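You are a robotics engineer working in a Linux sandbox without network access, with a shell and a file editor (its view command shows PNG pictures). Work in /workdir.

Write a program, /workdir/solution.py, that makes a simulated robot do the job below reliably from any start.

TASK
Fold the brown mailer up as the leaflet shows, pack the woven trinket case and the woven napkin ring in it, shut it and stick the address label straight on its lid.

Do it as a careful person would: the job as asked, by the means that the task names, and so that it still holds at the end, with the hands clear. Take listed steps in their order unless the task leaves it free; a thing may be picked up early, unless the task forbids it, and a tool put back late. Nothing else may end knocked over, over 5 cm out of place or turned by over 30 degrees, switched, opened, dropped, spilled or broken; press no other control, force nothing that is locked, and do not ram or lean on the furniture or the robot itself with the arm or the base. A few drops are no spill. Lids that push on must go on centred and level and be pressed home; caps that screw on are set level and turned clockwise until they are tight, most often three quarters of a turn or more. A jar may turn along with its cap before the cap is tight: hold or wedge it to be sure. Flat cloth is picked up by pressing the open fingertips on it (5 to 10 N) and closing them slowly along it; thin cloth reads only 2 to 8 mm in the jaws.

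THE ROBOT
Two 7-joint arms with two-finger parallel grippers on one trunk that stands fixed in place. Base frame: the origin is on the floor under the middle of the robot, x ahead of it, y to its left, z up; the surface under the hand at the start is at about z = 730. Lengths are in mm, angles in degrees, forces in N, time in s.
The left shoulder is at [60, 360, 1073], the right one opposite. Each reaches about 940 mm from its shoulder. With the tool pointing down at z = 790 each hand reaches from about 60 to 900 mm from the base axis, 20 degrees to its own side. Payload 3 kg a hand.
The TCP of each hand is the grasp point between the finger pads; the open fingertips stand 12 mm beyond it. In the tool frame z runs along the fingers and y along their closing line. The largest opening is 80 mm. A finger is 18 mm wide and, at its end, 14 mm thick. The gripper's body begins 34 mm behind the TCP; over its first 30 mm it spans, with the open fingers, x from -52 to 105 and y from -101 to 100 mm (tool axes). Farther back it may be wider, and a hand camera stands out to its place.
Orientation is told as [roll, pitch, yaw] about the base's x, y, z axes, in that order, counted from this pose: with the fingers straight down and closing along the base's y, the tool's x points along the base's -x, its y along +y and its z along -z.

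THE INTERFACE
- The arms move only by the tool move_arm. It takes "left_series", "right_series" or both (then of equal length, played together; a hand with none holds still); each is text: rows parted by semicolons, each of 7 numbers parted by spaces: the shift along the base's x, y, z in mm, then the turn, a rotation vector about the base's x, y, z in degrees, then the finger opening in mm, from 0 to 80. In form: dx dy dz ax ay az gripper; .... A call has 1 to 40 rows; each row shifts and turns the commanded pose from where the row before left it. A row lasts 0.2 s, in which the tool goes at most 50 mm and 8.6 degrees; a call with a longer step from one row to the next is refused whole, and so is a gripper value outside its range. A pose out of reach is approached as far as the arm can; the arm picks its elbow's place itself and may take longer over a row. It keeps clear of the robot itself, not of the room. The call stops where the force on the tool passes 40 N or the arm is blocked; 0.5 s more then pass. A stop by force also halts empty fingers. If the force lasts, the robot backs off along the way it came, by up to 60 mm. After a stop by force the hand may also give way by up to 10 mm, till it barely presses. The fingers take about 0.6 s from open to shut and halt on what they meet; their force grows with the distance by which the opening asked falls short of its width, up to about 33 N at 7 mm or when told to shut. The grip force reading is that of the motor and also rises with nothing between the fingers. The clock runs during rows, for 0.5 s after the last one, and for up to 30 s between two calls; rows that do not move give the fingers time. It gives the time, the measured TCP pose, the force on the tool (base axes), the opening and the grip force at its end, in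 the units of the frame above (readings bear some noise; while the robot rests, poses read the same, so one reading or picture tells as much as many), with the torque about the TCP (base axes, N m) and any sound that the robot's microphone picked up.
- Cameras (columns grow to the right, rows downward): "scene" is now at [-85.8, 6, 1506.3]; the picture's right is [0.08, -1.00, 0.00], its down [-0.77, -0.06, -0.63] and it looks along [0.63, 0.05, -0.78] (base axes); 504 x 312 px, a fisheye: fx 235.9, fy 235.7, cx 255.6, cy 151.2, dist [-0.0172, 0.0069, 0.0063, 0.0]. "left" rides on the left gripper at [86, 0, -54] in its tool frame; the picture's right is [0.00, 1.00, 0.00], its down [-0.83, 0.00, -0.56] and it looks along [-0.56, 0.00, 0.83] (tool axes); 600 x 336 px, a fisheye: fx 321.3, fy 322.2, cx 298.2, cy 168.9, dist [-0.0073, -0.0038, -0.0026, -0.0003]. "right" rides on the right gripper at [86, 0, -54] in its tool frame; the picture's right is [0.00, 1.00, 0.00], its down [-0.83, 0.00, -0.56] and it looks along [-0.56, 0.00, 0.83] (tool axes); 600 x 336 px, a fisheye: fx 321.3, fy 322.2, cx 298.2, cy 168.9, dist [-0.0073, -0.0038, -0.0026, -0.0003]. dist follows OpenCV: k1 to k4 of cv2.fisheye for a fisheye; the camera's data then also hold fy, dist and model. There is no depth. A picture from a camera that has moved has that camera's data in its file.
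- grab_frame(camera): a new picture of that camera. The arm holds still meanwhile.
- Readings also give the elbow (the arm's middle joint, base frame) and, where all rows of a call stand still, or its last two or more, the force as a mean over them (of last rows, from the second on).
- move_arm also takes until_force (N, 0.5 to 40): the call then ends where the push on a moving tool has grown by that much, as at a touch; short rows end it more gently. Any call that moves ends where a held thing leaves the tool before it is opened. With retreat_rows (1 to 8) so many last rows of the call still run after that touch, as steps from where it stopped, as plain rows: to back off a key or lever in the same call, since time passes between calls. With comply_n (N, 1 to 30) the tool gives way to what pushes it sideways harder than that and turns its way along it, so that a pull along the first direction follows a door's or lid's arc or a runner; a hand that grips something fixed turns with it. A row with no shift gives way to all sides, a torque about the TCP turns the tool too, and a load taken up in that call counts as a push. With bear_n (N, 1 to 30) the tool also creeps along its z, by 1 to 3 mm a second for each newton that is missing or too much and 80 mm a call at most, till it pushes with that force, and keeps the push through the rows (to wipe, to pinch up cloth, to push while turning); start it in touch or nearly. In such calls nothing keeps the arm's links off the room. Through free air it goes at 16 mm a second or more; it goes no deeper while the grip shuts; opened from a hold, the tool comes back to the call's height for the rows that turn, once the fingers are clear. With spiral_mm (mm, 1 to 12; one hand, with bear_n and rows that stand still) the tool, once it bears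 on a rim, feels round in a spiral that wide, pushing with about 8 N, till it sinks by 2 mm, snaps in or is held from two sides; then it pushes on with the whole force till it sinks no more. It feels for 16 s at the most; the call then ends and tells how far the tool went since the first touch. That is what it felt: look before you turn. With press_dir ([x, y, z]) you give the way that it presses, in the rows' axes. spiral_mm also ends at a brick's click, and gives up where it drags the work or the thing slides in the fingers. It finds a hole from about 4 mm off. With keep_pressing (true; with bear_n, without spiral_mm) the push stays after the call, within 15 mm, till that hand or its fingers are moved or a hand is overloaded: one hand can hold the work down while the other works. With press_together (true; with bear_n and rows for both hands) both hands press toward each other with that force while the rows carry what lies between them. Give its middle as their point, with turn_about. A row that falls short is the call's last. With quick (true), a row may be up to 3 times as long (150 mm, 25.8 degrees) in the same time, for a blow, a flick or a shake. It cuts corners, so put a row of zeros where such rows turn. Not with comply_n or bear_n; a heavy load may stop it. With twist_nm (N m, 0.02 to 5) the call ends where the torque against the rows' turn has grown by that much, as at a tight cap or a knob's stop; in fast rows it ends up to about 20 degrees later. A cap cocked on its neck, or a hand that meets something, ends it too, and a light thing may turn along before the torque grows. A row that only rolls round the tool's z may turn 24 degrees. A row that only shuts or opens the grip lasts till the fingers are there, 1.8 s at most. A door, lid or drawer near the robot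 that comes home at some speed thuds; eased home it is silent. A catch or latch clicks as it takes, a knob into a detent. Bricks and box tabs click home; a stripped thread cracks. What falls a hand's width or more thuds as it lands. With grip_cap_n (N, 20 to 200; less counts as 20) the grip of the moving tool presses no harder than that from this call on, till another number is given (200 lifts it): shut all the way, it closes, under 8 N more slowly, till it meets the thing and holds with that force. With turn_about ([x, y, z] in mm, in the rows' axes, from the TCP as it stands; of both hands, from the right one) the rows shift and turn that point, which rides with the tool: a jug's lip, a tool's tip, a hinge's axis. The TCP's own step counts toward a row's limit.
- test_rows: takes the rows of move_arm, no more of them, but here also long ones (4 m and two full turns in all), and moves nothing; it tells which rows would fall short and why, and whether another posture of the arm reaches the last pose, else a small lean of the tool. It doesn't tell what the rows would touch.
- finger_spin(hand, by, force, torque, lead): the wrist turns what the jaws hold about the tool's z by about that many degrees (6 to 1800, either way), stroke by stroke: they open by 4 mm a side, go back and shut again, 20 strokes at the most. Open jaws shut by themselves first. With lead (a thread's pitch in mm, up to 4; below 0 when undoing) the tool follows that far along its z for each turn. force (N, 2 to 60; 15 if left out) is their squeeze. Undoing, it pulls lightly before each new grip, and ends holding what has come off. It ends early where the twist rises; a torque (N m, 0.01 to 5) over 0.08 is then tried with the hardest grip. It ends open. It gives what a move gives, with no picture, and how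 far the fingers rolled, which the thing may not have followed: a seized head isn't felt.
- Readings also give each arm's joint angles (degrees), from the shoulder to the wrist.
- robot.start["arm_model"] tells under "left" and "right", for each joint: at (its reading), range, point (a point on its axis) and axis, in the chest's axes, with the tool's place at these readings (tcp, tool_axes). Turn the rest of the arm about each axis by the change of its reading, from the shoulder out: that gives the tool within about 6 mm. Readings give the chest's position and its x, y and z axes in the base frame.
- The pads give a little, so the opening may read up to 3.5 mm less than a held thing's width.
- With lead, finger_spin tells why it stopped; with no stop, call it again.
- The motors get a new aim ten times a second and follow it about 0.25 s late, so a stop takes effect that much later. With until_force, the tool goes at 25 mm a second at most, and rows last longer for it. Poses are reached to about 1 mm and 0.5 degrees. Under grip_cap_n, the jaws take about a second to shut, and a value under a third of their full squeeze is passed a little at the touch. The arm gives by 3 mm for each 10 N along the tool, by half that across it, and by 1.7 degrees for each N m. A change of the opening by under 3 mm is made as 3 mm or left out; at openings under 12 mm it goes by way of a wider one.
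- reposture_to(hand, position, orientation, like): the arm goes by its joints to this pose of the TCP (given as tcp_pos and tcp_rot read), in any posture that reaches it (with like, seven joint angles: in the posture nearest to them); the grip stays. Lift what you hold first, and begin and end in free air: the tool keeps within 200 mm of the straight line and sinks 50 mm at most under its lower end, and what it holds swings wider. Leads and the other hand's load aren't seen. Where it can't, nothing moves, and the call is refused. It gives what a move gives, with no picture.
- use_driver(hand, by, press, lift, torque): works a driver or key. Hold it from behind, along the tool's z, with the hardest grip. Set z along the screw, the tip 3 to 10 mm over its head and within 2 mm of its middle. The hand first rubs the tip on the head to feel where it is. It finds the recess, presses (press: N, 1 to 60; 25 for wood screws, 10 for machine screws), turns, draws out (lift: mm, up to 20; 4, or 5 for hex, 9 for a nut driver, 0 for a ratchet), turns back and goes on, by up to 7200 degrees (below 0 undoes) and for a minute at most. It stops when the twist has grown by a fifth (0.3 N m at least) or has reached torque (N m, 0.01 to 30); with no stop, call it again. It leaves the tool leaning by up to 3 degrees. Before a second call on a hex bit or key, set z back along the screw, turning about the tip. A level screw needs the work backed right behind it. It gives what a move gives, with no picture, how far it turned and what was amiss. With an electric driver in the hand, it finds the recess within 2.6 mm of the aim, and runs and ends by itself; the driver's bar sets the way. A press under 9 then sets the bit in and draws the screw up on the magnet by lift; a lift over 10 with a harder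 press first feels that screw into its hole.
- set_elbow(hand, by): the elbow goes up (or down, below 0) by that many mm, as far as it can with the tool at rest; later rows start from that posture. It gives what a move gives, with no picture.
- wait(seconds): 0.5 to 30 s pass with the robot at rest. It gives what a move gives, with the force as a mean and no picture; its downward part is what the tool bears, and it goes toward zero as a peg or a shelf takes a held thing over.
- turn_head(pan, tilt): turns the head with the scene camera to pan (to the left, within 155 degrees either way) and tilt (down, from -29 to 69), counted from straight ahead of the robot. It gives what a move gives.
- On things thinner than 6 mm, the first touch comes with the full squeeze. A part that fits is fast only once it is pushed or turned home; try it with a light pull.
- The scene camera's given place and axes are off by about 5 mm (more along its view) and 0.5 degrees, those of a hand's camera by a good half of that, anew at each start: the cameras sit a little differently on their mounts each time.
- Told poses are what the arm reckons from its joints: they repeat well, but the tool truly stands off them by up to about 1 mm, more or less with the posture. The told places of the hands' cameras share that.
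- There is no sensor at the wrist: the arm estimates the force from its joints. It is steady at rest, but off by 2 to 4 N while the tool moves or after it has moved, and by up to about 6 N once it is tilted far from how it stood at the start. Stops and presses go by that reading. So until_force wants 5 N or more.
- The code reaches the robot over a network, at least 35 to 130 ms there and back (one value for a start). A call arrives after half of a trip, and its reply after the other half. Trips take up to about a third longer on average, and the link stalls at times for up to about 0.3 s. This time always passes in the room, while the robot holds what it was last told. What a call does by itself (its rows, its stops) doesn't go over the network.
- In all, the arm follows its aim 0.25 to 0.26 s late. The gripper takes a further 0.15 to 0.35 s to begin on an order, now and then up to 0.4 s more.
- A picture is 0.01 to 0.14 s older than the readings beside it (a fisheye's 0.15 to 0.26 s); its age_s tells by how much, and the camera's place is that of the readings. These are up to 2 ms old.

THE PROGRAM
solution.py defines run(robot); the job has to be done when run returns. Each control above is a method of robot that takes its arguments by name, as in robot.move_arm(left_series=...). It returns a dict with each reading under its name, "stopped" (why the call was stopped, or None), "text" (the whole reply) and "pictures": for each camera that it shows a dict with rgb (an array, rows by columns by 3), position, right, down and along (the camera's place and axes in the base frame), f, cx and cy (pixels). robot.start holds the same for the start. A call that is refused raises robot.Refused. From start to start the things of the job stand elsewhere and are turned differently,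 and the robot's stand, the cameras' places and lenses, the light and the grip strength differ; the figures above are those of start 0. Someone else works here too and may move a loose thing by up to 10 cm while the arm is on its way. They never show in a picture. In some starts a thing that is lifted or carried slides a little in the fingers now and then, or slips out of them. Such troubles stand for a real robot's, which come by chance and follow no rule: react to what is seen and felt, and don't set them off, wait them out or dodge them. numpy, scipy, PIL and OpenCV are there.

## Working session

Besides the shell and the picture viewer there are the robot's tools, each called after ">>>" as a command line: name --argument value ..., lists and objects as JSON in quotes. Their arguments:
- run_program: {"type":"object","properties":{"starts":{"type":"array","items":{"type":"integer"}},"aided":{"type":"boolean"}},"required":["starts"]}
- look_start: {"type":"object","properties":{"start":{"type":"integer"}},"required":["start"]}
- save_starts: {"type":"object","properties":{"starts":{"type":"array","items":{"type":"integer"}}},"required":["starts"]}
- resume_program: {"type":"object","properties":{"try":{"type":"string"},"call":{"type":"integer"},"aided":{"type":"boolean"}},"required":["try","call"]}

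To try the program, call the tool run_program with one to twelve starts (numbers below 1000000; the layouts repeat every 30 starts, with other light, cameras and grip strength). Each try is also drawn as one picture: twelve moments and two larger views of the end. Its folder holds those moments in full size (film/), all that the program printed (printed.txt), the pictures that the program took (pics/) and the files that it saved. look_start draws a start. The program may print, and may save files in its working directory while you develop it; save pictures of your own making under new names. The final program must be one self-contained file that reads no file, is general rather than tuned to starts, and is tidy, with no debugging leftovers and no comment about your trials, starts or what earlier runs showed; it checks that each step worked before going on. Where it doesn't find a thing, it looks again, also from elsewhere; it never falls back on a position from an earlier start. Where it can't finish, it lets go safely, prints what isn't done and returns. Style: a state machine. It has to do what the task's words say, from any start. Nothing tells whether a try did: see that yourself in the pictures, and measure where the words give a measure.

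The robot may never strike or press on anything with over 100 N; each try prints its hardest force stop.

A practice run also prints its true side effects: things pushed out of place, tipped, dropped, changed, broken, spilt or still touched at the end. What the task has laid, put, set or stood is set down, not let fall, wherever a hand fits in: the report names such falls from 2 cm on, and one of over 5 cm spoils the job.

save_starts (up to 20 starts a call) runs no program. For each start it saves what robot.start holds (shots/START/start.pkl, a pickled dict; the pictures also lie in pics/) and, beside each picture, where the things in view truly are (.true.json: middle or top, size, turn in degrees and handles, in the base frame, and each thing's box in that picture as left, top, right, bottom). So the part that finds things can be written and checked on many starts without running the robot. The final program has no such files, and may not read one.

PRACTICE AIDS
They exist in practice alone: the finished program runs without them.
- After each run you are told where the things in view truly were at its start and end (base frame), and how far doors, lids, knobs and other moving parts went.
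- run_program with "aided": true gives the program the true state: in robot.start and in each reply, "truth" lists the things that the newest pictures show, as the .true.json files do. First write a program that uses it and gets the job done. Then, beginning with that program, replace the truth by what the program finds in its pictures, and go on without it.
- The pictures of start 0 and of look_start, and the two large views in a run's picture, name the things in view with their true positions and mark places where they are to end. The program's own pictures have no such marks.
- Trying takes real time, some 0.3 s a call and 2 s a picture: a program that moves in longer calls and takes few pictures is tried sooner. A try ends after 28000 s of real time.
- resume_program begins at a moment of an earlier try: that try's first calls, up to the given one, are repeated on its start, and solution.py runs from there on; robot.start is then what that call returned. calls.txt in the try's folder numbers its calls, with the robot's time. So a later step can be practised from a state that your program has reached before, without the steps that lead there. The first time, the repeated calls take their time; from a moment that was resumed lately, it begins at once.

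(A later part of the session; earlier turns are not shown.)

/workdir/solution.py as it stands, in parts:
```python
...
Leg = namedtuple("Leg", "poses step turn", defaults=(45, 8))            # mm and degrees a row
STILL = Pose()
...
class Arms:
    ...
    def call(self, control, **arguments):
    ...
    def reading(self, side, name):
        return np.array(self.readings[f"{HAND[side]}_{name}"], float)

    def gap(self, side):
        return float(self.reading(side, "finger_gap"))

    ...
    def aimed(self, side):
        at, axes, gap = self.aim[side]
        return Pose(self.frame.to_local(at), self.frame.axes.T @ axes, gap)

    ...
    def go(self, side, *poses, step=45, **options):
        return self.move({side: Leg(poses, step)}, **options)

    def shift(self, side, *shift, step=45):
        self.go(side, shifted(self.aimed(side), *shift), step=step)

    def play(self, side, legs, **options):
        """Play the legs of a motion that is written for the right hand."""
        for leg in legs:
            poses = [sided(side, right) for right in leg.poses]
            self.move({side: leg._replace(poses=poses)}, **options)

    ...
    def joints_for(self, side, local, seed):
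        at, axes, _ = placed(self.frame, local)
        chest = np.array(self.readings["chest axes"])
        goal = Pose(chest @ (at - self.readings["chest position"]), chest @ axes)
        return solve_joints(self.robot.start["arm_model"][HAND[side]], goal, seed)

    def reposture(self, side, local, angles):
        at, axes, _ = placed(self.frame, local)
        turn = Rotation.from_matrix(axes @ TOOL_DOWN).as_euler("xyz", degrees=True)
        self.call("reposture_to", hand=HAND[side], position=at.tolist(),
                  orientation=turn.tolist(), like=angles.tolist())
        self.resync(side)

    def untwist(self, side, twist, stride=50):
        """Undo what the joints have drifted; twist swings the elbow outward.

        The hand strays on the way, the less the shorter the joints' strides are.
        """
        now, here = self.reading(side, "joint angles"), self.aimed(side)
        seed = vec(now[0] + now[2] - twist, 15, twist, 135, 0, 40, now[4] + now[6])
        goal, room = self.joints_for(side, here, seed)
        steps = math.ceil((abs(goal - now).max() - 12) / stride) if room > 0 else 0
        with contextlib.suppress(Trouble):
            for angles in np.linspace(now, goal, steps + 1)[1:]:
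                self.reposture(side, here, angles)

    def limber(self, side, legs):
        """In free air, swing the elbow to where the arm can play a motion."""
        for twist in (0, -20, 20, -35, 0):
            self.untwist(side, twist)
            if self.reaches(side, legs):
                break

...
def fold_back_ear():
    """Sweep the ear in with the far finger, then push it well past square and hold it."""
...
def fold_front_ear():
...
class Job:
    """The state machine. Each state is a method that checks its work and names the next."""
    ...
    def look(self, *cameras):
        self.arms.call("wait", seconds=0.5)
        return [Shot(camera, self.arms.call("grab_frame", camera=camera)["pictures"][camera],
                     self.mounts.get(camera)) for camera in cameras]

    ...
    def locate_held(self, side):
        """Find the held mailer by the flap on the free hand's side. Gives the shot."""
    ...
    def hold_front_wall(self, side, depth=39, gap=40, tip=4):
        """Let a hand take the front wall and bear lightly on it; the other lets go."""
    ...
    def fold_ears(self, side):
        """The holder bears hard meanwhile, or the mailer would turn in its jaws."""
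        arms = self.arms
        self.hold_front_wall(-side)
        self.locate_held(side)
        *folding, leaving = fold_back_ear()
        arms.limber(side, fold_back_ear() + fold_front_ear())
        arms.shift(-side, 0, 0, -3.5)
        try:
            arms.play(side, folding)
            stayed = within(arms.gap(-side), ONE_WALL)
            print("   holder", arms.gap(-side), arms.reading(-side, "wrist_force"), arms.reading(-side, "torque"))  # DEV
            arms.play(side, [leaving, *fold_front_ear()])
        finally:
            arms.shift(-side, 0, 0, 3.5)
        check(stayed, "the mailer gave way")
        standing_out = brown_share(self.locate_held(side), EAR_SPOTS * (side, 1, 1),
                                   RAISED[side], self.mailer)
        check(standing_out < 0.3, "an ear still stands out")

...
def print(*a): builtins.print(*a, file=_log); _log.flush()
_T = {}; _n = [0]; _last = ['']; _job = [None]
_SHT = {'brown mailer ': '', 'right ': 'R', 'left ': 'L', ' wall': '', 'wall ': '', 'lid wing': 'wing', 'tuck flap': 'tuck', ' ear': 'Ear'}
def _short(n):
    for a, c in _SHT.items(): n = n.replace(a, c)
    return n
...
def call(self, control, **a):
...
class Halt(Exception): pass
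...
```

```bash
cd /workdir/fin && cat > T <<'EOF'
#!/bin/bash
# T run from to [width] [j] : part of a log between two patterns
f=/workdir/runs/$1/log.txt; echo "## $1"
if [ -n "$5" ]; then sed -n "/$2/,/$3/p" $f | sed 's/label\[.*leaflet[^ ]* //' | cut -c1-${4:-190}; else sed -n "/$2/,/$3/p" $f | sed 's/ J\[\[.*//; s/label\[.*leaflet[^ ]* //' | cut -c1-${4:-190}; fi
EOF
chmod +x T; for s in 0 10 17; do ./T 072_start$s "== left_ears" "holder" 200 j | tail -10;  done; ./T 072_start0 "== right_ears" "holder" 200 j | tail -8; for s in 2 23 29; do tail -8 ../runs/072_start$s/log.txt | cut -c1-330; done
```

```text
132 t200 untwist l[-199,-6,180] g79.6 F[1,2,0] |   J[[17,-4,7,147,-11,40,-58]]
133 test every row is in reach
134 t201 fold_ears r[67,-52,26] g2.5 F[3,-2,15] |   J[[25,25,14,148,14,-2,-67]]
135 t203 fold_ears l[-172,54,37] g36.0 F[0,2,-2] |   J[[13,27,3,133,76,34,-144]]
136 t208 fold_ears l[-69,6,34] g35.6 F[-4,-3,2] | mailer[481,-9,731,-96,0] back=84 LbackEar=94  J[[22,28,13,132,119,17,-128]]
137 t211 fold_ears l[-165,20,33] g0.0 F[1,0,0] | mailer[474,-4,731,-91,0] LbackEar=45  J[[38,25,-4,142,63,3,-37]]
138 t213 fold_ears l[-105,18,26] g0.0 F[-2,1,0] |   J[[48,28,-8,138,57,4,-25]]
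139 t215 fold_ears l[-73,39,27] g0.0 F[-1,0,0] | back=73  J[[53,32,-13,132,52,8,-18]]
140 t222 fold_ears l[-73,39,27] g0.0 F[0,1,-1] |   J[[53,32,-13,132,52,8,-18]]
   holder 2.5 [-1.6 -2.8 13.6] [ 0.4 -0.2  0. ]
   fit 117 L1 ['left'] q0.71 [493.5 150.4 -89.2] moved [-2.6 -1.1  0.7] err [-1.4 -0.5 -0.2]
118 test every row is in reach
119 t194 fold_ears r[70,-52,27] g2.8 F[2,-4,12] |   J[[37,35,10,125,-9,10,-37]]
120 t197 fold_ears l[-171,53,36] g36.0 F[-2,-4,-2] |   J[[1,28,-5,131,63,44,-148]]
121 t202 fold_ears l[-69,5,33] g36.0 F[-2,-4,-2] | mailer[504,142,731,-96,0] back=85 LbackEar=94  J[[8,23,5,140,100,28,-127]]
122 t206 fold_ears l[-165,19,32] g0.0 F[0,-3,-3] | mailer[498,148,731,-91,0] LbackEar=45  J[[19,24,-6,143,71,8,-65]]
123 t207 fold_ears l[-104,16,26] g0.0 F[-1,-3,-2] |   J[[27,25,-5,141,70,7,-56]]
124 t210 fold_ears l[-73,38,27] g0.0 F[-1,-3,-2] | back=74  J[[32,28,-8,137,63,8,-46]]
125 t216 fold_ears l[-73,38,27] g0.0 F[-1,-2,-1] |   J[[32,28,-8,137,63,8,-46]]
   holder 2.8 [ 1.7 -2.2 11.7] [ 0.2 -0.1 -0.1]
   fit 112 L1 ['left'] q0.69 [511.6 209.6 -89. ] moved [ 0.9 -1.6  1.2] err [ 0.4 -1.4  1. ]
113 test every row is in reach
114 t197 fold_ears r[65,-52,27] g2.7 F[2,-3,11] |   J[[38,41,12,112,-13,17,-32]]
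115 t200 fold_ears l[-171,54,37] g36.4 F[1,0,1] |   J[[-14,30,3,126,52,45,-145]]
116 t204 fold_ears l[-69,6,33] g36.0 F[-1,-2,3] | mailer[523,202,731,-96,0] back=86 LbackEar=93 case[616,330,741,-67,0]  J[[-8,24,13,139,89,27,-126]]
117 t208 fold_ears l[-165,20,32] g0.0 F[0,0,0] | mailer[517,207,731,-91,0] LbackEar=45  J[[9,24,-5,141,61,10,-64]]
118 t210 fold_ears l[-105,18,27] g0.0 F[0,0,0] |   J[[14,25,-2,141,62,7,-58]]
119 t212 fold_ears l[-73,39,26] g0.0 F[-2,0,0] | back=73  J[[20,28,-4,137,57,8,-50]]
120 t218 fold_ears l[-73,39,26] g0.0 F[-2,0,0] |   J[[19,28,-4,137,57,8,-50]]
   holder 2.9 [-1.  -2.9  9.3] [ 0.1 -0.4 -0.2]
103 t140 fold_ears l[-67,-54,29] g2.9 F[-5,-2,17] |   J[[8,28,20,144,-48,2,-17]]
104 t142 fold_ears r[171,54,37] g36.4 F[0,-2,1] |   J[[12,27,3,132,75,35,-144]]
105 t147 fold_ears r[68,6,34] g36.4 F[1,-1,1] | back=73 RbackEar=118  J[[22,28,13,132,116,17,-127]]
106 t150 fold_ears r[165,21,32] g0.0 F[0,-1,2] | RbackEar=58  J[[38,25,-6,141,62,5,-38]]
107 t152 fold_ears r[105,18,27] g0.0 F[3,-1,0] | back=68 RbackEar=93  J[[47,29,-8,137,57,5,-27]]
108 t154 fold_ears r[72,39,27] g0.0 F[2,-2,1] | back=60 RbackEar=149  J[[52,32,-13,132,52,8,-19]]
109 t161 fold_ears r[73,39,27] g0.0 F[3,-2,1] |   J[[52,32,-13,132,52,8,-19]]
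   holder 2.9 [-0.3  2.  14.7] [-0.3 -0.1 -0.1]
   fit 169 R1 ['right'] q0.95 [495. 214. -90.] moved [-1.1 -0.1 -0. ] err [-2.  0.  0.]
   brown 0.0
== left_ears call 169 t277 cpu6 [  -3   20   20  153   56    2 -130] [  4  22  40 118 -25  54 -31]
170 t278 hold_fron r[148,-61,148] g39.7 F[1,-1,2] |   J[[2,22,44,131,-25,25,-25]]
171 t280 untwist r[148,-61,148] g39.7 F[-1,-1,-1] |   J[[27,17,21,131,-4,23,-41]]
172 t281 hold_fron r[84,-58,86] g39.7 F[0,-2,3] |  !! right hand out of reach, approached as far as the arm can: row 3 (row 3: the arm would meet the other arm; short by 7.0 mm and 0.0 degrees)  J[[36,31,15,120,-12,20,-31]]
TROUBLE left_ears out of reach, approached as far as the arm can: row 3 (row 3: the arm would meet the other arm; short by 7.0 mm and 0.0
END t281 label[525,-267,805,-61,0] mailer[495,213,732,-90,0] back=64 front=85 RbackEar=86 RfrontEar=90 feeder[563,-246,767,-61,0] leaflet[773,57,863,-91,0] ring[379,383,740,29,0] case[622,320,741,92,0]
   fit 106 R1 ['right'] q0.97 [494.6 211.9 -90.3] moved [-0.5 -0.1 -0. ] err [-0.9 -0.4 -0.3]
   brown 0.0
== left_ears call 106 t182 cpu4 [  -2   20   20  153   56    2 -130] [  3  22  41 118 -25  54 -30]
107 t183 hold_fron r[147,-62,148] g40.0 F[1,2,1] |   J[[3,21,43,131,-24,25,-26]]
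108 t184 untwist r[148,-62,148] g40.0 F[1,1,-1] |   J[[27,16,21,132,-4,23,-40]]
109 t186 hold_fron r[82,-58,85] g40.0 F[0,0,1] |  !! right hand out of reach, approached as far as the arm can: row 3 (row 3: the arm would meet the other arm; short by 5.0 mm and 0.0 degrees)  J[[36,31,15,120,-12,20,-30]]
TROUBLE left_ears out of reach, approached as far as the arm can: row 3 (row 3: the arm would meet the other arm; short by 5.0 mm and 0.0
END t186 label[435,-253,805,-105,0] mailer[494,211,731,-90,0] back=63 front=86 RbackEar=86 RfrontEar=90 feeder[477,-265,767,-105,0] leaflet[841,130,863,-87,0] ring[720,479,740,-52,0] case[636,480,741,40,0]
74 t115 raise_wal r[260,20,190] g0.0 F[1,1,0] |   J[[3,-32,20,172,40,40,-101]]
75 test every row is in reach
   bend 143
76 t118 raise_wal l[-70,157,83] g2.7 F[-2,3,13] | mailer[416,31,767,-89,144] back=139 front=-0 Louter=-3 lid=6  J[[-13,50,39,101,2,82,-59]]
77 t124 raise_wal l[-70,157,82] g2.7 F[-1,3,13] |   J[[-13,50,39,101,2,82,-59]]
78 t131 raise_wal l[-69,-51,29] g2.7 F[-1,0,1] | mailer[323,29,732,-90,0] back=70 front=88 Louter=1 lid=0 !! stopped in row 28 (left hand): the force on the tool passed its limit at 40 N (the readings are from after the stop); the commanded pose is now the measured one  J[[20,19,32,167,22,-12,-62]]
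TROUBLE raise_walls stopped in row 28 (left hand): the force on the tool passed its limit at 40 N (the readings are from after the stop); the commanded pose is now the measured one
END t131 label[506,-271,805,-108,0] mailer[323,29,732,-90,0] back=71 front=88 feeder[547,-285,767,-108,0] ring[400,480,740,-15,0] case[636,481,741,-7,0]
```

```bash
cd /workdir/runs; for r in 06[1-9]*/ 07*/; do f=$r/log.txt; grep -q "== left_ears" $f || continue; for st in right left; do sed -n "/== ${st}_ears/,\$p" $f | grep -m1 -B0 -A2 "fold_ears [rl]\[-\?\(6[6-9]\|70\),[3-8],3" | sed 's/ J\[\[.*//; s/^[0-9]* t[0-9]* fold_ears//' | tr '\n' ' ' | cut -c1-210 | sed "s|^|$r |"; echo; done; done | grep .
```

```text
063_start4/  r[69,6,34] g36.2 F[2,-1,0] | back=74 RbackEar=113  r[165,20,32] g0.0 F[-1,0,0] | RbackEar=56  r[105,18,27] g0.0 F[1,2,-2] | RbackEar=90 
063_start4/  l[-69,6,33] g35.8 F[-4,-2,0] | back=74 LbackEar=112  l[-165,20,33] g0.0 F[-3,-3,-1] | LbackEar=56  l[-106,18,27] g0.0 F[-4,-3,1] | LbackEar=86 
064_start10/  r[69,7,33] g36.4 F[1,0,0] | back=74 RbackEar=116  r[165,21,32] g0.0 F[0,1,0] | RbackEar=58  r[106,18,26] g0.0 F[1,0,0] | RbackEar=90 
064_start10/  l[-68,7,33] g36.4 F[-1,-3,0] | back=74 LbackEar=113  l[-165,20,32] g0.0 F[0,-1,-1] | LbackEar=56  l[-106,18,27] g0.0 F[-1,-2,-2] | LbackEar=88 
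065_start0/  r[68,7,33] g36.4 F[1,-2,2] | back=73 RbackEar=116   r[165,20,32] g0.0 F[1,0,2] | RbackEar=58   r[105,18,26] g0.0 F[2,0,2] | RbackEar=91  
065_start0/  l[-69,7,33] g35.6 F[-2,0,2] | mailer[479,-5,731,-94,0] LbackEar=97   l[-164,19,32] g0.0 F[0,0,-2] | mailer[472,-1,731,-90,0] LbackEar=47   l[-106,18,28] g0.0 F[-4,0,0] | mailer[475,-3,731,-92,0] LbackEar=58  
065_start4/  r[69,7,33] g36.2 F[3,-2,0] | back=74 RbackEar=114   r[165,20,32] g0.0 F[-2,1,0] | RbackEar=56   r[105,18,27] g0.0 F[3,-3,0] | RbackEar=90  
065_start4/  l[-69,7,34] g35.8 F[-4,-2,-2] | back=74 LbackEar=112   l[-165,22,34] g0.0 F[-1,-3,1] | LbackEar=56   l[-105,19,28] g0.0 F[-4,-2,-2] | mailer[513,28,732,-91,0] LbackEar=87  
070_start13/  r[69,7,34] g35.6 F[-1,-2,0] | back=73 RbackEar=116   r[165,20,32] g0.0 F[-2,0,-1] | RbackEar=58   r[106,19,27] g0.0 F[1,-1,-1] | back=70 RbackEar=90  
070_start13/  l[-68,6,34] g36.1 F[-4,-3,1] | back=74 LbackEar=116   l[-165,20,33] g0.0 F[-1,-1,1] | LbackEar=58   l[-105,17,27] g0.0 F[-1,-2,0] | LbackEar=90  
070_start18/  r[69,7,33] g36.5 F[0,-2,2] | back=73 RbackEar=116   r[165,21,32] g0.0 F[-1,-2,1] | RbackEar=58   r[105,19,27] g0.0 F[0,-1,4] | back=69 RbackEar=91  
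070_start22/  r[70,7,33] g36.2 F[0,-1,1] | back=74 RbackEar=114   r[166,21,32] g0.0 F[0,2,1] | RbackEar=57   r[106,19,27] g0.0 F[1,-2,0] | back=70 RbackEar=89  
070_start24/  r[68,7,33] g36.0 F[2,3,-1] | back=73 RbackEar=117   r[165,21,32] g0.0 F[0,3,0] | RbackEar=59   r[105,18,27] g0.0 F[1,2,0] | back=70 RbackEar=91  
070_start24/  l[-70,6,33] g36.0 F[0,1,1] | back=74 LbackEar=113   l[-166,20,32] g0.0 F[0,-1,-1] | LbackEar=56   l[-106,18,27] g0.0 F[-2,2,-1] | mailer[593,44,731,-91,0] LbackEar=89  
071_start18/  r[69,8,33] g36.5 F[0,-2,2] | back=73 RbackEar=116   r[164,21,32] g0.0 F[-1,-1,4] | RbackEar=60   r[105,19,27] g0.0 F[0,-1,3] | back=68 RbackEar=92  
072_start0/  r[68,6,34] g36.4 F[1,-1,1] | back=73 RbackEar=118   r[165,21,32] g0.0 F[0,-1,2] | RbackEar=58   r[105,18,27] g0.0 F[3,-1,0] | back=68 RbackEar=93  
072_start0/  l[-69,6,34] g35.6 F[-4,-3,2] | mailer[481,-9,731,-96,0] back=84 LbackEar=94   l[-165,20,33] g0.0 F[1,0,0] | mailer[474,-4,731,-91,0] LbackEar=45   l[-105,18,26] g0.0 F[-2,1,0] |   
072_start10/  r[68,7,33] g36.4 F[0,0,-1] | back=73 RbackEar=117   r[166,21,33] g0.0 F[1,0,-3] | RbackEar=58   r[105,19,28] g0.0 F[2,0,0] | back=69 RbackEar=91  
072_start10/  l[-69,5,33] g36.0 F[-2,-4,-2] | mailer[504,142,731,-96,0] back=85 LbackEar=94   l[-165,19,32] g0.0 F[0,-3,-3] | mailer[498,148,731,-91,0] LbackEar=45   l[-104,16,26] g0.0 F[-1,-3,-2] |   
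072_start17/  r[69,7,33] g36.3 F[2,-2,-1] | back=73 RbackEar=117   r[166,20,32] g0.0 F[0,-1,0] | RbackEar=58   r[107,18,27] g0.0 F[1,0,0] | back=70 RbackEar=90  
072_start17/  l[-69,6,33] g36.0 F[-1,-2,3] | mailer[523,202,731,-96,0] back=86 LbackEar=93 case[616,330,741,-67,0]   l[-165,20,32] g0.0 F[0,0,0] | mailer[517,207,731,-91,0] LbackEar=45   l[-105,18,27] g0.0 F[0,0,0] |   
072_start2/  r[69,7,33] g35.8 F[1,0,2] | RbackEar=117   r[165,20,32] g0.0 F[0,-2,3] | RbackEar=59   r[105,18,27] g0.0 F[1,-3,2] | back=71 RbackEar=92  
072_start23/  r[68,6,33] g36.2 F[3,2,0] | back=74 RbackEar=116   r[164,20,32] g0.0 F[0,3,-2] | RbackEar=58   r[106,17,27] g0.0 F[1,1,0] | back=70 RbackEar=91  
```

```bash
cd /workdir/fin && ./T 072_start17 "== make_room" "== bring" 210 | head -42 | cut -c1-200 | sed -n 8,42p; grep -h "back" ../runs/*/log.txt | grep -o "!!.*" | grep -i "backed\|backs" | cut -c1-260 | sort | uniq | head -5; grep "== left_ears" ../runs/072_start0/log.txt
```

```text
23 t34 carry l[0,0,40] g54.3 F[0,0,0] | case[578,261,771,-82,0] 
24 t36 carry l[114,-32,40] g15.0 F[0,1,0] | case[591,331,741,-62,0] !! stopped in row 4 (left hand): the held thing left the tool; the commanded pose is now the measured one 
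25 t37 carry l[1,0,39] g0.0 F[0,0,0] |  
make_room: the trinket case slipped out
26 t40 withdraw l[0,0,228] g0.0 F[0,0,0] |  
27 t41 withdraw r[636,-210,233] g80.0 F[0,0,0] |  
28 t42 withdraw r[636,-210,233] g80.0 F[0,0,0] |  
== make_room call 28 t42 cpu3 [-11  14  -1 116   0  50 -12] [ 18 -14  11 149   4  45  26]
29 t44 pick l[-21,-1,101] g22.1 F[1,-1,-1] |  
   thing 31 napkin ring [470.7 399.7] err [-0.3  0.7]
32 t47 pick l[-21,0,32] g22.1 F[0,1,1] |  
33 t48 feel_down l[-21,0,10] g22.1 F[0,0,0] |  
34 t50 pick l[-21,0,10] g5.2 F[0,0,0] |  
35 t51 carry l[-21,0,40] g5.2 F[-1,1,-1] | ring[471,398,771,-63,0] 
36 t53 carry l[-22,0,40] g5.2 F[0,0,0] | ring[420,479,771,-63,0] 
37 t53 carry l[-21,0,24] g5.2 F[0,0,2] | ring[420,479,755,-63,0] 
38 t55 feel_down l[-21,0,9] g5.2 F[-1,1,1] | ring[420,479,741,-63,0] !! touch 
39 t56 set_down l[-21,0,9] g13.3 F[-1,1,1] |  
40 t58 let_up l[-21,0,33] g13.3 F[0,0,0] |  
41 t59 set_down l[-21,-1,93] g13.3 F[0,0,-1] |  
== bring_to_brink call 41 t59 cpu3 [-22   4   0 159  -1  18 -21] [ 18 -14  11 149   4  45  26]
== left_ears call 119 t184 cpu5 [  8  28  20 144 -48   3 -18] [ 23  -3   0 147 -12  40 -58]
```

```bash
cd /workdir/fin && ./mk "" 1 072_start0/state_119.pkl && cat >> ../solution.py <<'EOF'

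def probe(self):
    arms=self.arms; side=-1
    self.hold_front_wall(-side); self.locate_held(side)
    legs=fold_back_ear(); arms.limber(side, fold_back_ear() + fold_front_ear())
    print('reposture test'); h=arms.aimed(1); seed=arms.reading(1,'joint angles'); seed[2]+=6
    keep=arms.aim[1]; arms.reposture(1,h,arms.joints_for(1,h,seed)[0]); arms.go(1,STILL,STILL); arms.aim[1]=keep
    arms.shift(-side,0,0,-3.5)
    arms.play(side,legs[:1])
    arms.call('grab_frame',camera='scene')
    for p in legs[1].poses:
        arms.play(side,[Leg([p],10)])
        r=arms.call('grab_frame',camera='scene')
        T={t['name']:t for t in r['truth']}
        print('     ',arms.gap(1),arms.reading(1,'wrist_force'),arms.reading(1,'torque')*10,arms.reading(-1,'torque')*10,[( _short(n),round(t['now'])) for n,t in T.items() if 'now' in t and ('Ear' in _short(n) or _short(n) in ('back','front','lid','Lwing'))], T.get('brown mailer',{}).get('yaw'))
    arms.call('grab_frame',camera='left');arms.call('grab_frame',camera='right')
    raise Halt()
Job.left_ears=probe
EOF
```

```text
(no output)
```

>>> resume_program --try "072_start0" --call 119 --aided true

```text
start 0: the program ran to its end; ended at 216 s after 44 calls; force stops 0; side effects: order box front is still touched; order box left back ear is still touched; picture: runs/073_start0/film.png
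truly, at the start (base frame, mm): brown mailer middle [410.0, -30.0, 731.0], turned -84.0 degrees; woven trinket case middle [421.0, 275.0, 741.0], turned -167.0 degrees; brown mailer inside top [414.0, -30.0, 733.0], turned -84.0 degrees; woven napkin ring middle [534.0, 216.0, 740.0], turned 26.0 degrees; address label middle [689.0, -242.0, 805.0], turned -92.0 degrees; label feeder middle [732.0, -243.0, 767.0], turned -92.0 degrees; brown mailer right lid wing middle [578.0, -116.0, 731.0], turned to 0.0 degrees (shut 90.0, open 0.0); brown mailer right back ear middle [499.0, -134.0, 731.0], turned to 0.0 degrees (shut 90.0, open 0.0); brown mailer right inner wall middle [429.0, -214.0, 731.0], turned to -0.0 degrees (shut 90.0, open 0.0); brown mailer right wall top middle [425.0, -183.0, 731.0], turned to -0.0 degrees (shut 90.0, open 0.0); brown mailer right outer wall middle [422.0, -152.0, 731.0], turned to -0.0 degrees (shut 90.0, open 0.0); brown mailer lid middle [567.0, -14.0, 731.0], turned to -0.0 degrees (shut 90.0, open 0.0); brown mailer tuck flap middle [642.0, -6.0, 731.0], turned to -0.0 degrees (shut 90.0, open 0.0); brown mailer back wall middle [489.0, -22.0, 731.0], turned to -0.0 degrees (shut 90.0, open 0.0); brown mailer right front ear middle [343.0, -150.0, 731.0], turned to -0.0 degrees (shut 90.0, open 0.0); brown mailer left lid wing middle [557.0, 88.0, 731.0], turned to 0.0 degrees (shut 90.0, open 0.0)
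truly, at the end (base frame, mm): brown mailer middle [481.0, -9.0, 731.0], turned -96.0 degrees; woven trinket case middle [389.0, 280.0, 741.0], turned -166.0 degrees; brown mailer inside top [485.0, -9.0, 733.0], turned -96.0 degrees; brown mailer right front ear middle [440.0, -95.0, 761.0], turned to 89.1 degrees (shut 90.0, open 0.0); brown mailer left front ear middle [439.0, 109.0, 758.0], turned to 0.0 degrees (shut 90.0, open 0.0); brown mailer left back ear middle [523.0, 76.0, 761.0], turned to 92.8 degrees (shut 90.0, open 0.0); brown mailer left outer wall middle [494.0, 113.0, 732.0], turned to 0.4 degrees (shut 90.0, open 0.0); brown mailer front wall middle [427.0, -3.0, 760.0], turned to 84.5 degrees (shut 90.0, open 0.0); brown mailer right outer wall middle [468.0, -130.0, 732.0], turned to 0.5 degrees (shut 90.0, open 0.0); brown mailer left wall top middle [497.0, 144.0, 732.0], turned to 0.0 degrees (shut 90.0, open 0.0); brown mailer right back ear middle [504.0, -103.0, 761.0], turned to 87.4 degrees (shut 90.0, open 0.0); brown mailer left lid wing middle [556.0, 87.0, 838.0], turned to 0.2 degrees (shut 90.0, open 0.0); brown mailer right wall top middle [465.0, -162.0, 732.0], turned to 0.0 degrees (shut 90.0, open 0.0); brown mailer back wall middle [536.0, -14.0, 760.0], turned to 83.0 degrees (shut 90.0, open 0.0); brown mailer left inner wall middle [500.0, 175.0, 732.0], turned to -0.0 degrees (shut 90.0, open 0.0); brown mailer right inner wall middle [461.0, -192.0, 732.0], turned to -0.0 degrees (shut 90.0, open 0.0)
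truly, parts that move: brown mailer right lid wing turns from 90 (shut) to 0 (open) degrees: 0 at the start, -0.4 to 0.6 on the way, -0.4 at the end; brown mailer right back ear turns from 90 (shut) to 0 (open) degrees: 0 at the start, 0 to 149.4 on the way, 87.4 at the end; brown mailer right inner wall turns from 90 (shut) to 0 (open) degrees: -0 at the start, -0 to -0 on the way, -0 at the end; brown mailer right wall top turns from 90 (shut) to 0 (open) degrees: -0 at the start, -0 to -0 on the way, 0 at the end; brown mailer right outer wall turns from 90 (shut) to 0 (open) degrees: -0 at the start, -0 to 0.5 on the way, 0.5 at the end; brown mailer lid turns from 90 (shut) to 0 (open) degrees: -0 at the start, -0 to 5 on the way, 0.1 at the end; brown mailer tuck flap turns from 90 (shut) to 0 (open) degrees: -0 at the start, -0 to 0.1 on the way, 0.1 at the end; brown mailer back wall turns from 90 (shut) to 0 (open) degrees: -0 at the start, -0 to 138.8 on the way, 83 at the end
```

```bash
cd /workdir/fin && ./L 073 60 250; ls ../runs/073_start0/pics | tail -12
```

```text
00:29:07
#### 073_start0
120 t185 hold_fron r[147,-61,148] g40.0 F[1,1,1] | label[689,-242,805,-92,0] mailer[470,-2,731,-90,0] back=63 front=85 RbackEar=87 RfrontEar=89 feeder[732,-243,767,-92,0] ring[609,280,740,26,0] case[389,280,741,-166,0] 
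121 t187 untwist r[147,-62,148] g40.0 F[0,0,2] |  
122 t188 hold_fron r[78,-57,83] g40.0 F[1,-1,2] |  
123 t189 hold_fron r[68,-53,27] g40.0 F[0,-2,2] |  
124 t190 hold_fron r[69,-53,26] g2.5 F[1,-1,2] |  
125 t191 hold_fron r[69,-53,26] g2.5 F[1,-2,6] |  
126 t193 let_go l[-67,-55,29] g39.6 F[0,0,-1] |  
127 t194 let_go l[-79,-56,97] g39.6 F[0,1,-2] |  
128 t195 locate_he l[-200,-10,179] g79.6 F[0,-1,-1] |  
   fit 130 L1 ['left'] q0.71 [469.4  -0.6 -89.3] moved [-1.  -1.9  0.7] err [-0.4 -1.6  0.7]
131 t198 untwist l[-199,-6,181] g79.6 F[0,1,1] |  
132 t200 untwist l[-199,-6,180] g79.6 F[-1,2,-1] |  
133 test every row is in reach
reposture test
134 t201 probe r[69,-52,26] g2.9 F[-1,0,7] |  
135 t202 probe r[69,-52,26] g2.9 F[0,0,7] |  
136 t203 probe r[69,-52,26] g2.9 F[0,-2,15] |  
137 t205 probe l[-171,55,37] g36.0 F[-1,1,-1] |  
139 t207 probe l[-131,57,29] g36.4 F[-12,4,0] | mailer[477,-7,731,-94,0] LbackEar=4 
      2.9 [-4.2 -5.1 15.7] [ 3.6 -3.4 -2.1] [-6.   0.9  0.4] [('RfrontEar', 89), ('LbackEar', 4), ('front', 85), ('Lwing', 0), ('LfrontEar', 0), ('RbackEar', 87)] -94.0
141 t208 probe l[-131,47,32] g36.4 F[-12,5,8] | LbackEar=11 
      2.9 [-2.8 -5.  13.4] [-0.9 -3.2 -2.7] [-3.3 -1.6  1.3] [('RfrontEar', 89), ('LbackEar', 11), ('front', 85), ('LfrontEar', 0), ('Lwing', 0), ('RbackEar', 87)] -94.0
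143 t208 probe l[-129,37,31] g36.4 F[-12,4,9] | LbackEar=16 
      2.9 [-2.8 -5.5 13.4] [-0.8 -3.6 -3. ] [-1.3 -1.2  1.2] [('RfrontEar', 89), ('LbackEar', 16), ('front', 85), ('LfrontEar', 0), ('RbackEar', 87), ('Lwing', 0)] -94.0
145 t210 probe l[-124,26,33] g35.6 F[-12,1,10] | LbackEar=26 
      2.9 [-2.9 -5.3 13.1] [-0.9 -3.8 -2.8] [-2.4  0.2 -1. ] [('RfrontEar', 89), ('LbackEar', 26), ('LfrontEar', 0), ('front', 85), ('RbackEar', 87), ('Lwing', 0)] -94.0
147 t210 probe l[-117,19,35] g35.6 F[-13,-4,6] | LbackEar=36 
      2.9 [-3.5 -5.7 14.3] [ 3.3 -3.7 -2.4] [-5.  -0.5 -0.4] [('RfrontEar', 89), ('LbackEar', 36), ('LfrontEar', 0), ('front', 85), ('RbackEar', 87), ('Lwing', 0)] -94.0
149 t212 probe l[-107,11,34] g35.6 F[-7,-3,4] | LbackEar=50 
      3.2 [-3.7 -5.  15.5] [-0.4 -4.3 -3.6] [-3.3  2.2 -1.3] [('RfrontEar', 89), ('LfrontEar', 0), ('LbackEar', 50), ('front', 85), ('RbackEar', 87), ('Lwing', 0)] -95.0
151 t213 probe l[-97,7,34] g35.6 F[-6,-3,3] | LbackEar=61 
      3.2 [-1.5 -3.8 13.4] [-1.4 -4.  -4.2] [-4.   2.4 -1.5] [('RfrontEar', 89), ('LfrontEar', 0), ('LbackEar', 61), ('front', 85), ('RbackEar', 87), ('Lwing', 0)] -95.0
153 t214 probe l[-87,4,34] g35.3 F[-7,-3,3] | mailer[480,-9,731,-96,0] LbackEar=72 
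      3.6 [-1.4 -3.3 13.8] [ 0.  -4.4 -4. ] [-5.2  2.8 -1.4] [('RfrontEar', 89), ('LfrontEar', 0), ('LbackEar', 72), ('front', 85), ('RbackEar', 87), ('Lwing', 0)] -96.0
155 t215 probe l[-76,4,34] g35.6 F[-4,-4,1] | LbackEar=84 
      3.6 [-1.  -2.  11.9] [-2.3 -4.6 -4.1] [-4.7  1.7 -1.3] [('RfrontEar', 89), ('LfrontEar', 0), ('LbackEar', 84), ('front', 84), ('RbackEar', 87), ('Lwing', 0)] -96.0
157 t216 probe l[-69,7,34] g35.6 F[-2,-3,2] | back=83 LbackEar=93 
      3.6 [-0.6 -3.3 10.8] [-1.7 -5.1 -4.2] [-3.2  0.1 -1.5] [('RfrontEar', 89), ('LfrontEar', 0), ('LbackEar', 93), ('front', 84), ('RbackEar', 87), ('Lwing', 0), ('back', 83)] -96.0
END t216 label[689,-242,805,-92,0] mailer[481,-9,731,-96,0] back=83 front=84 LbackEar=93 RbackEar=87 RfrontEar=89 feeder[732,-243,767,-92,0] ring[609,280,740,26,0] case[389,280,741,-166,0]
187_scene.json
187_scene.png
188_left.json
188_left.png
189_right.json
189_right.png
190_scene.json
190_scene.png
191_left.json
191_left.png
192_right.json
192_right.png
```

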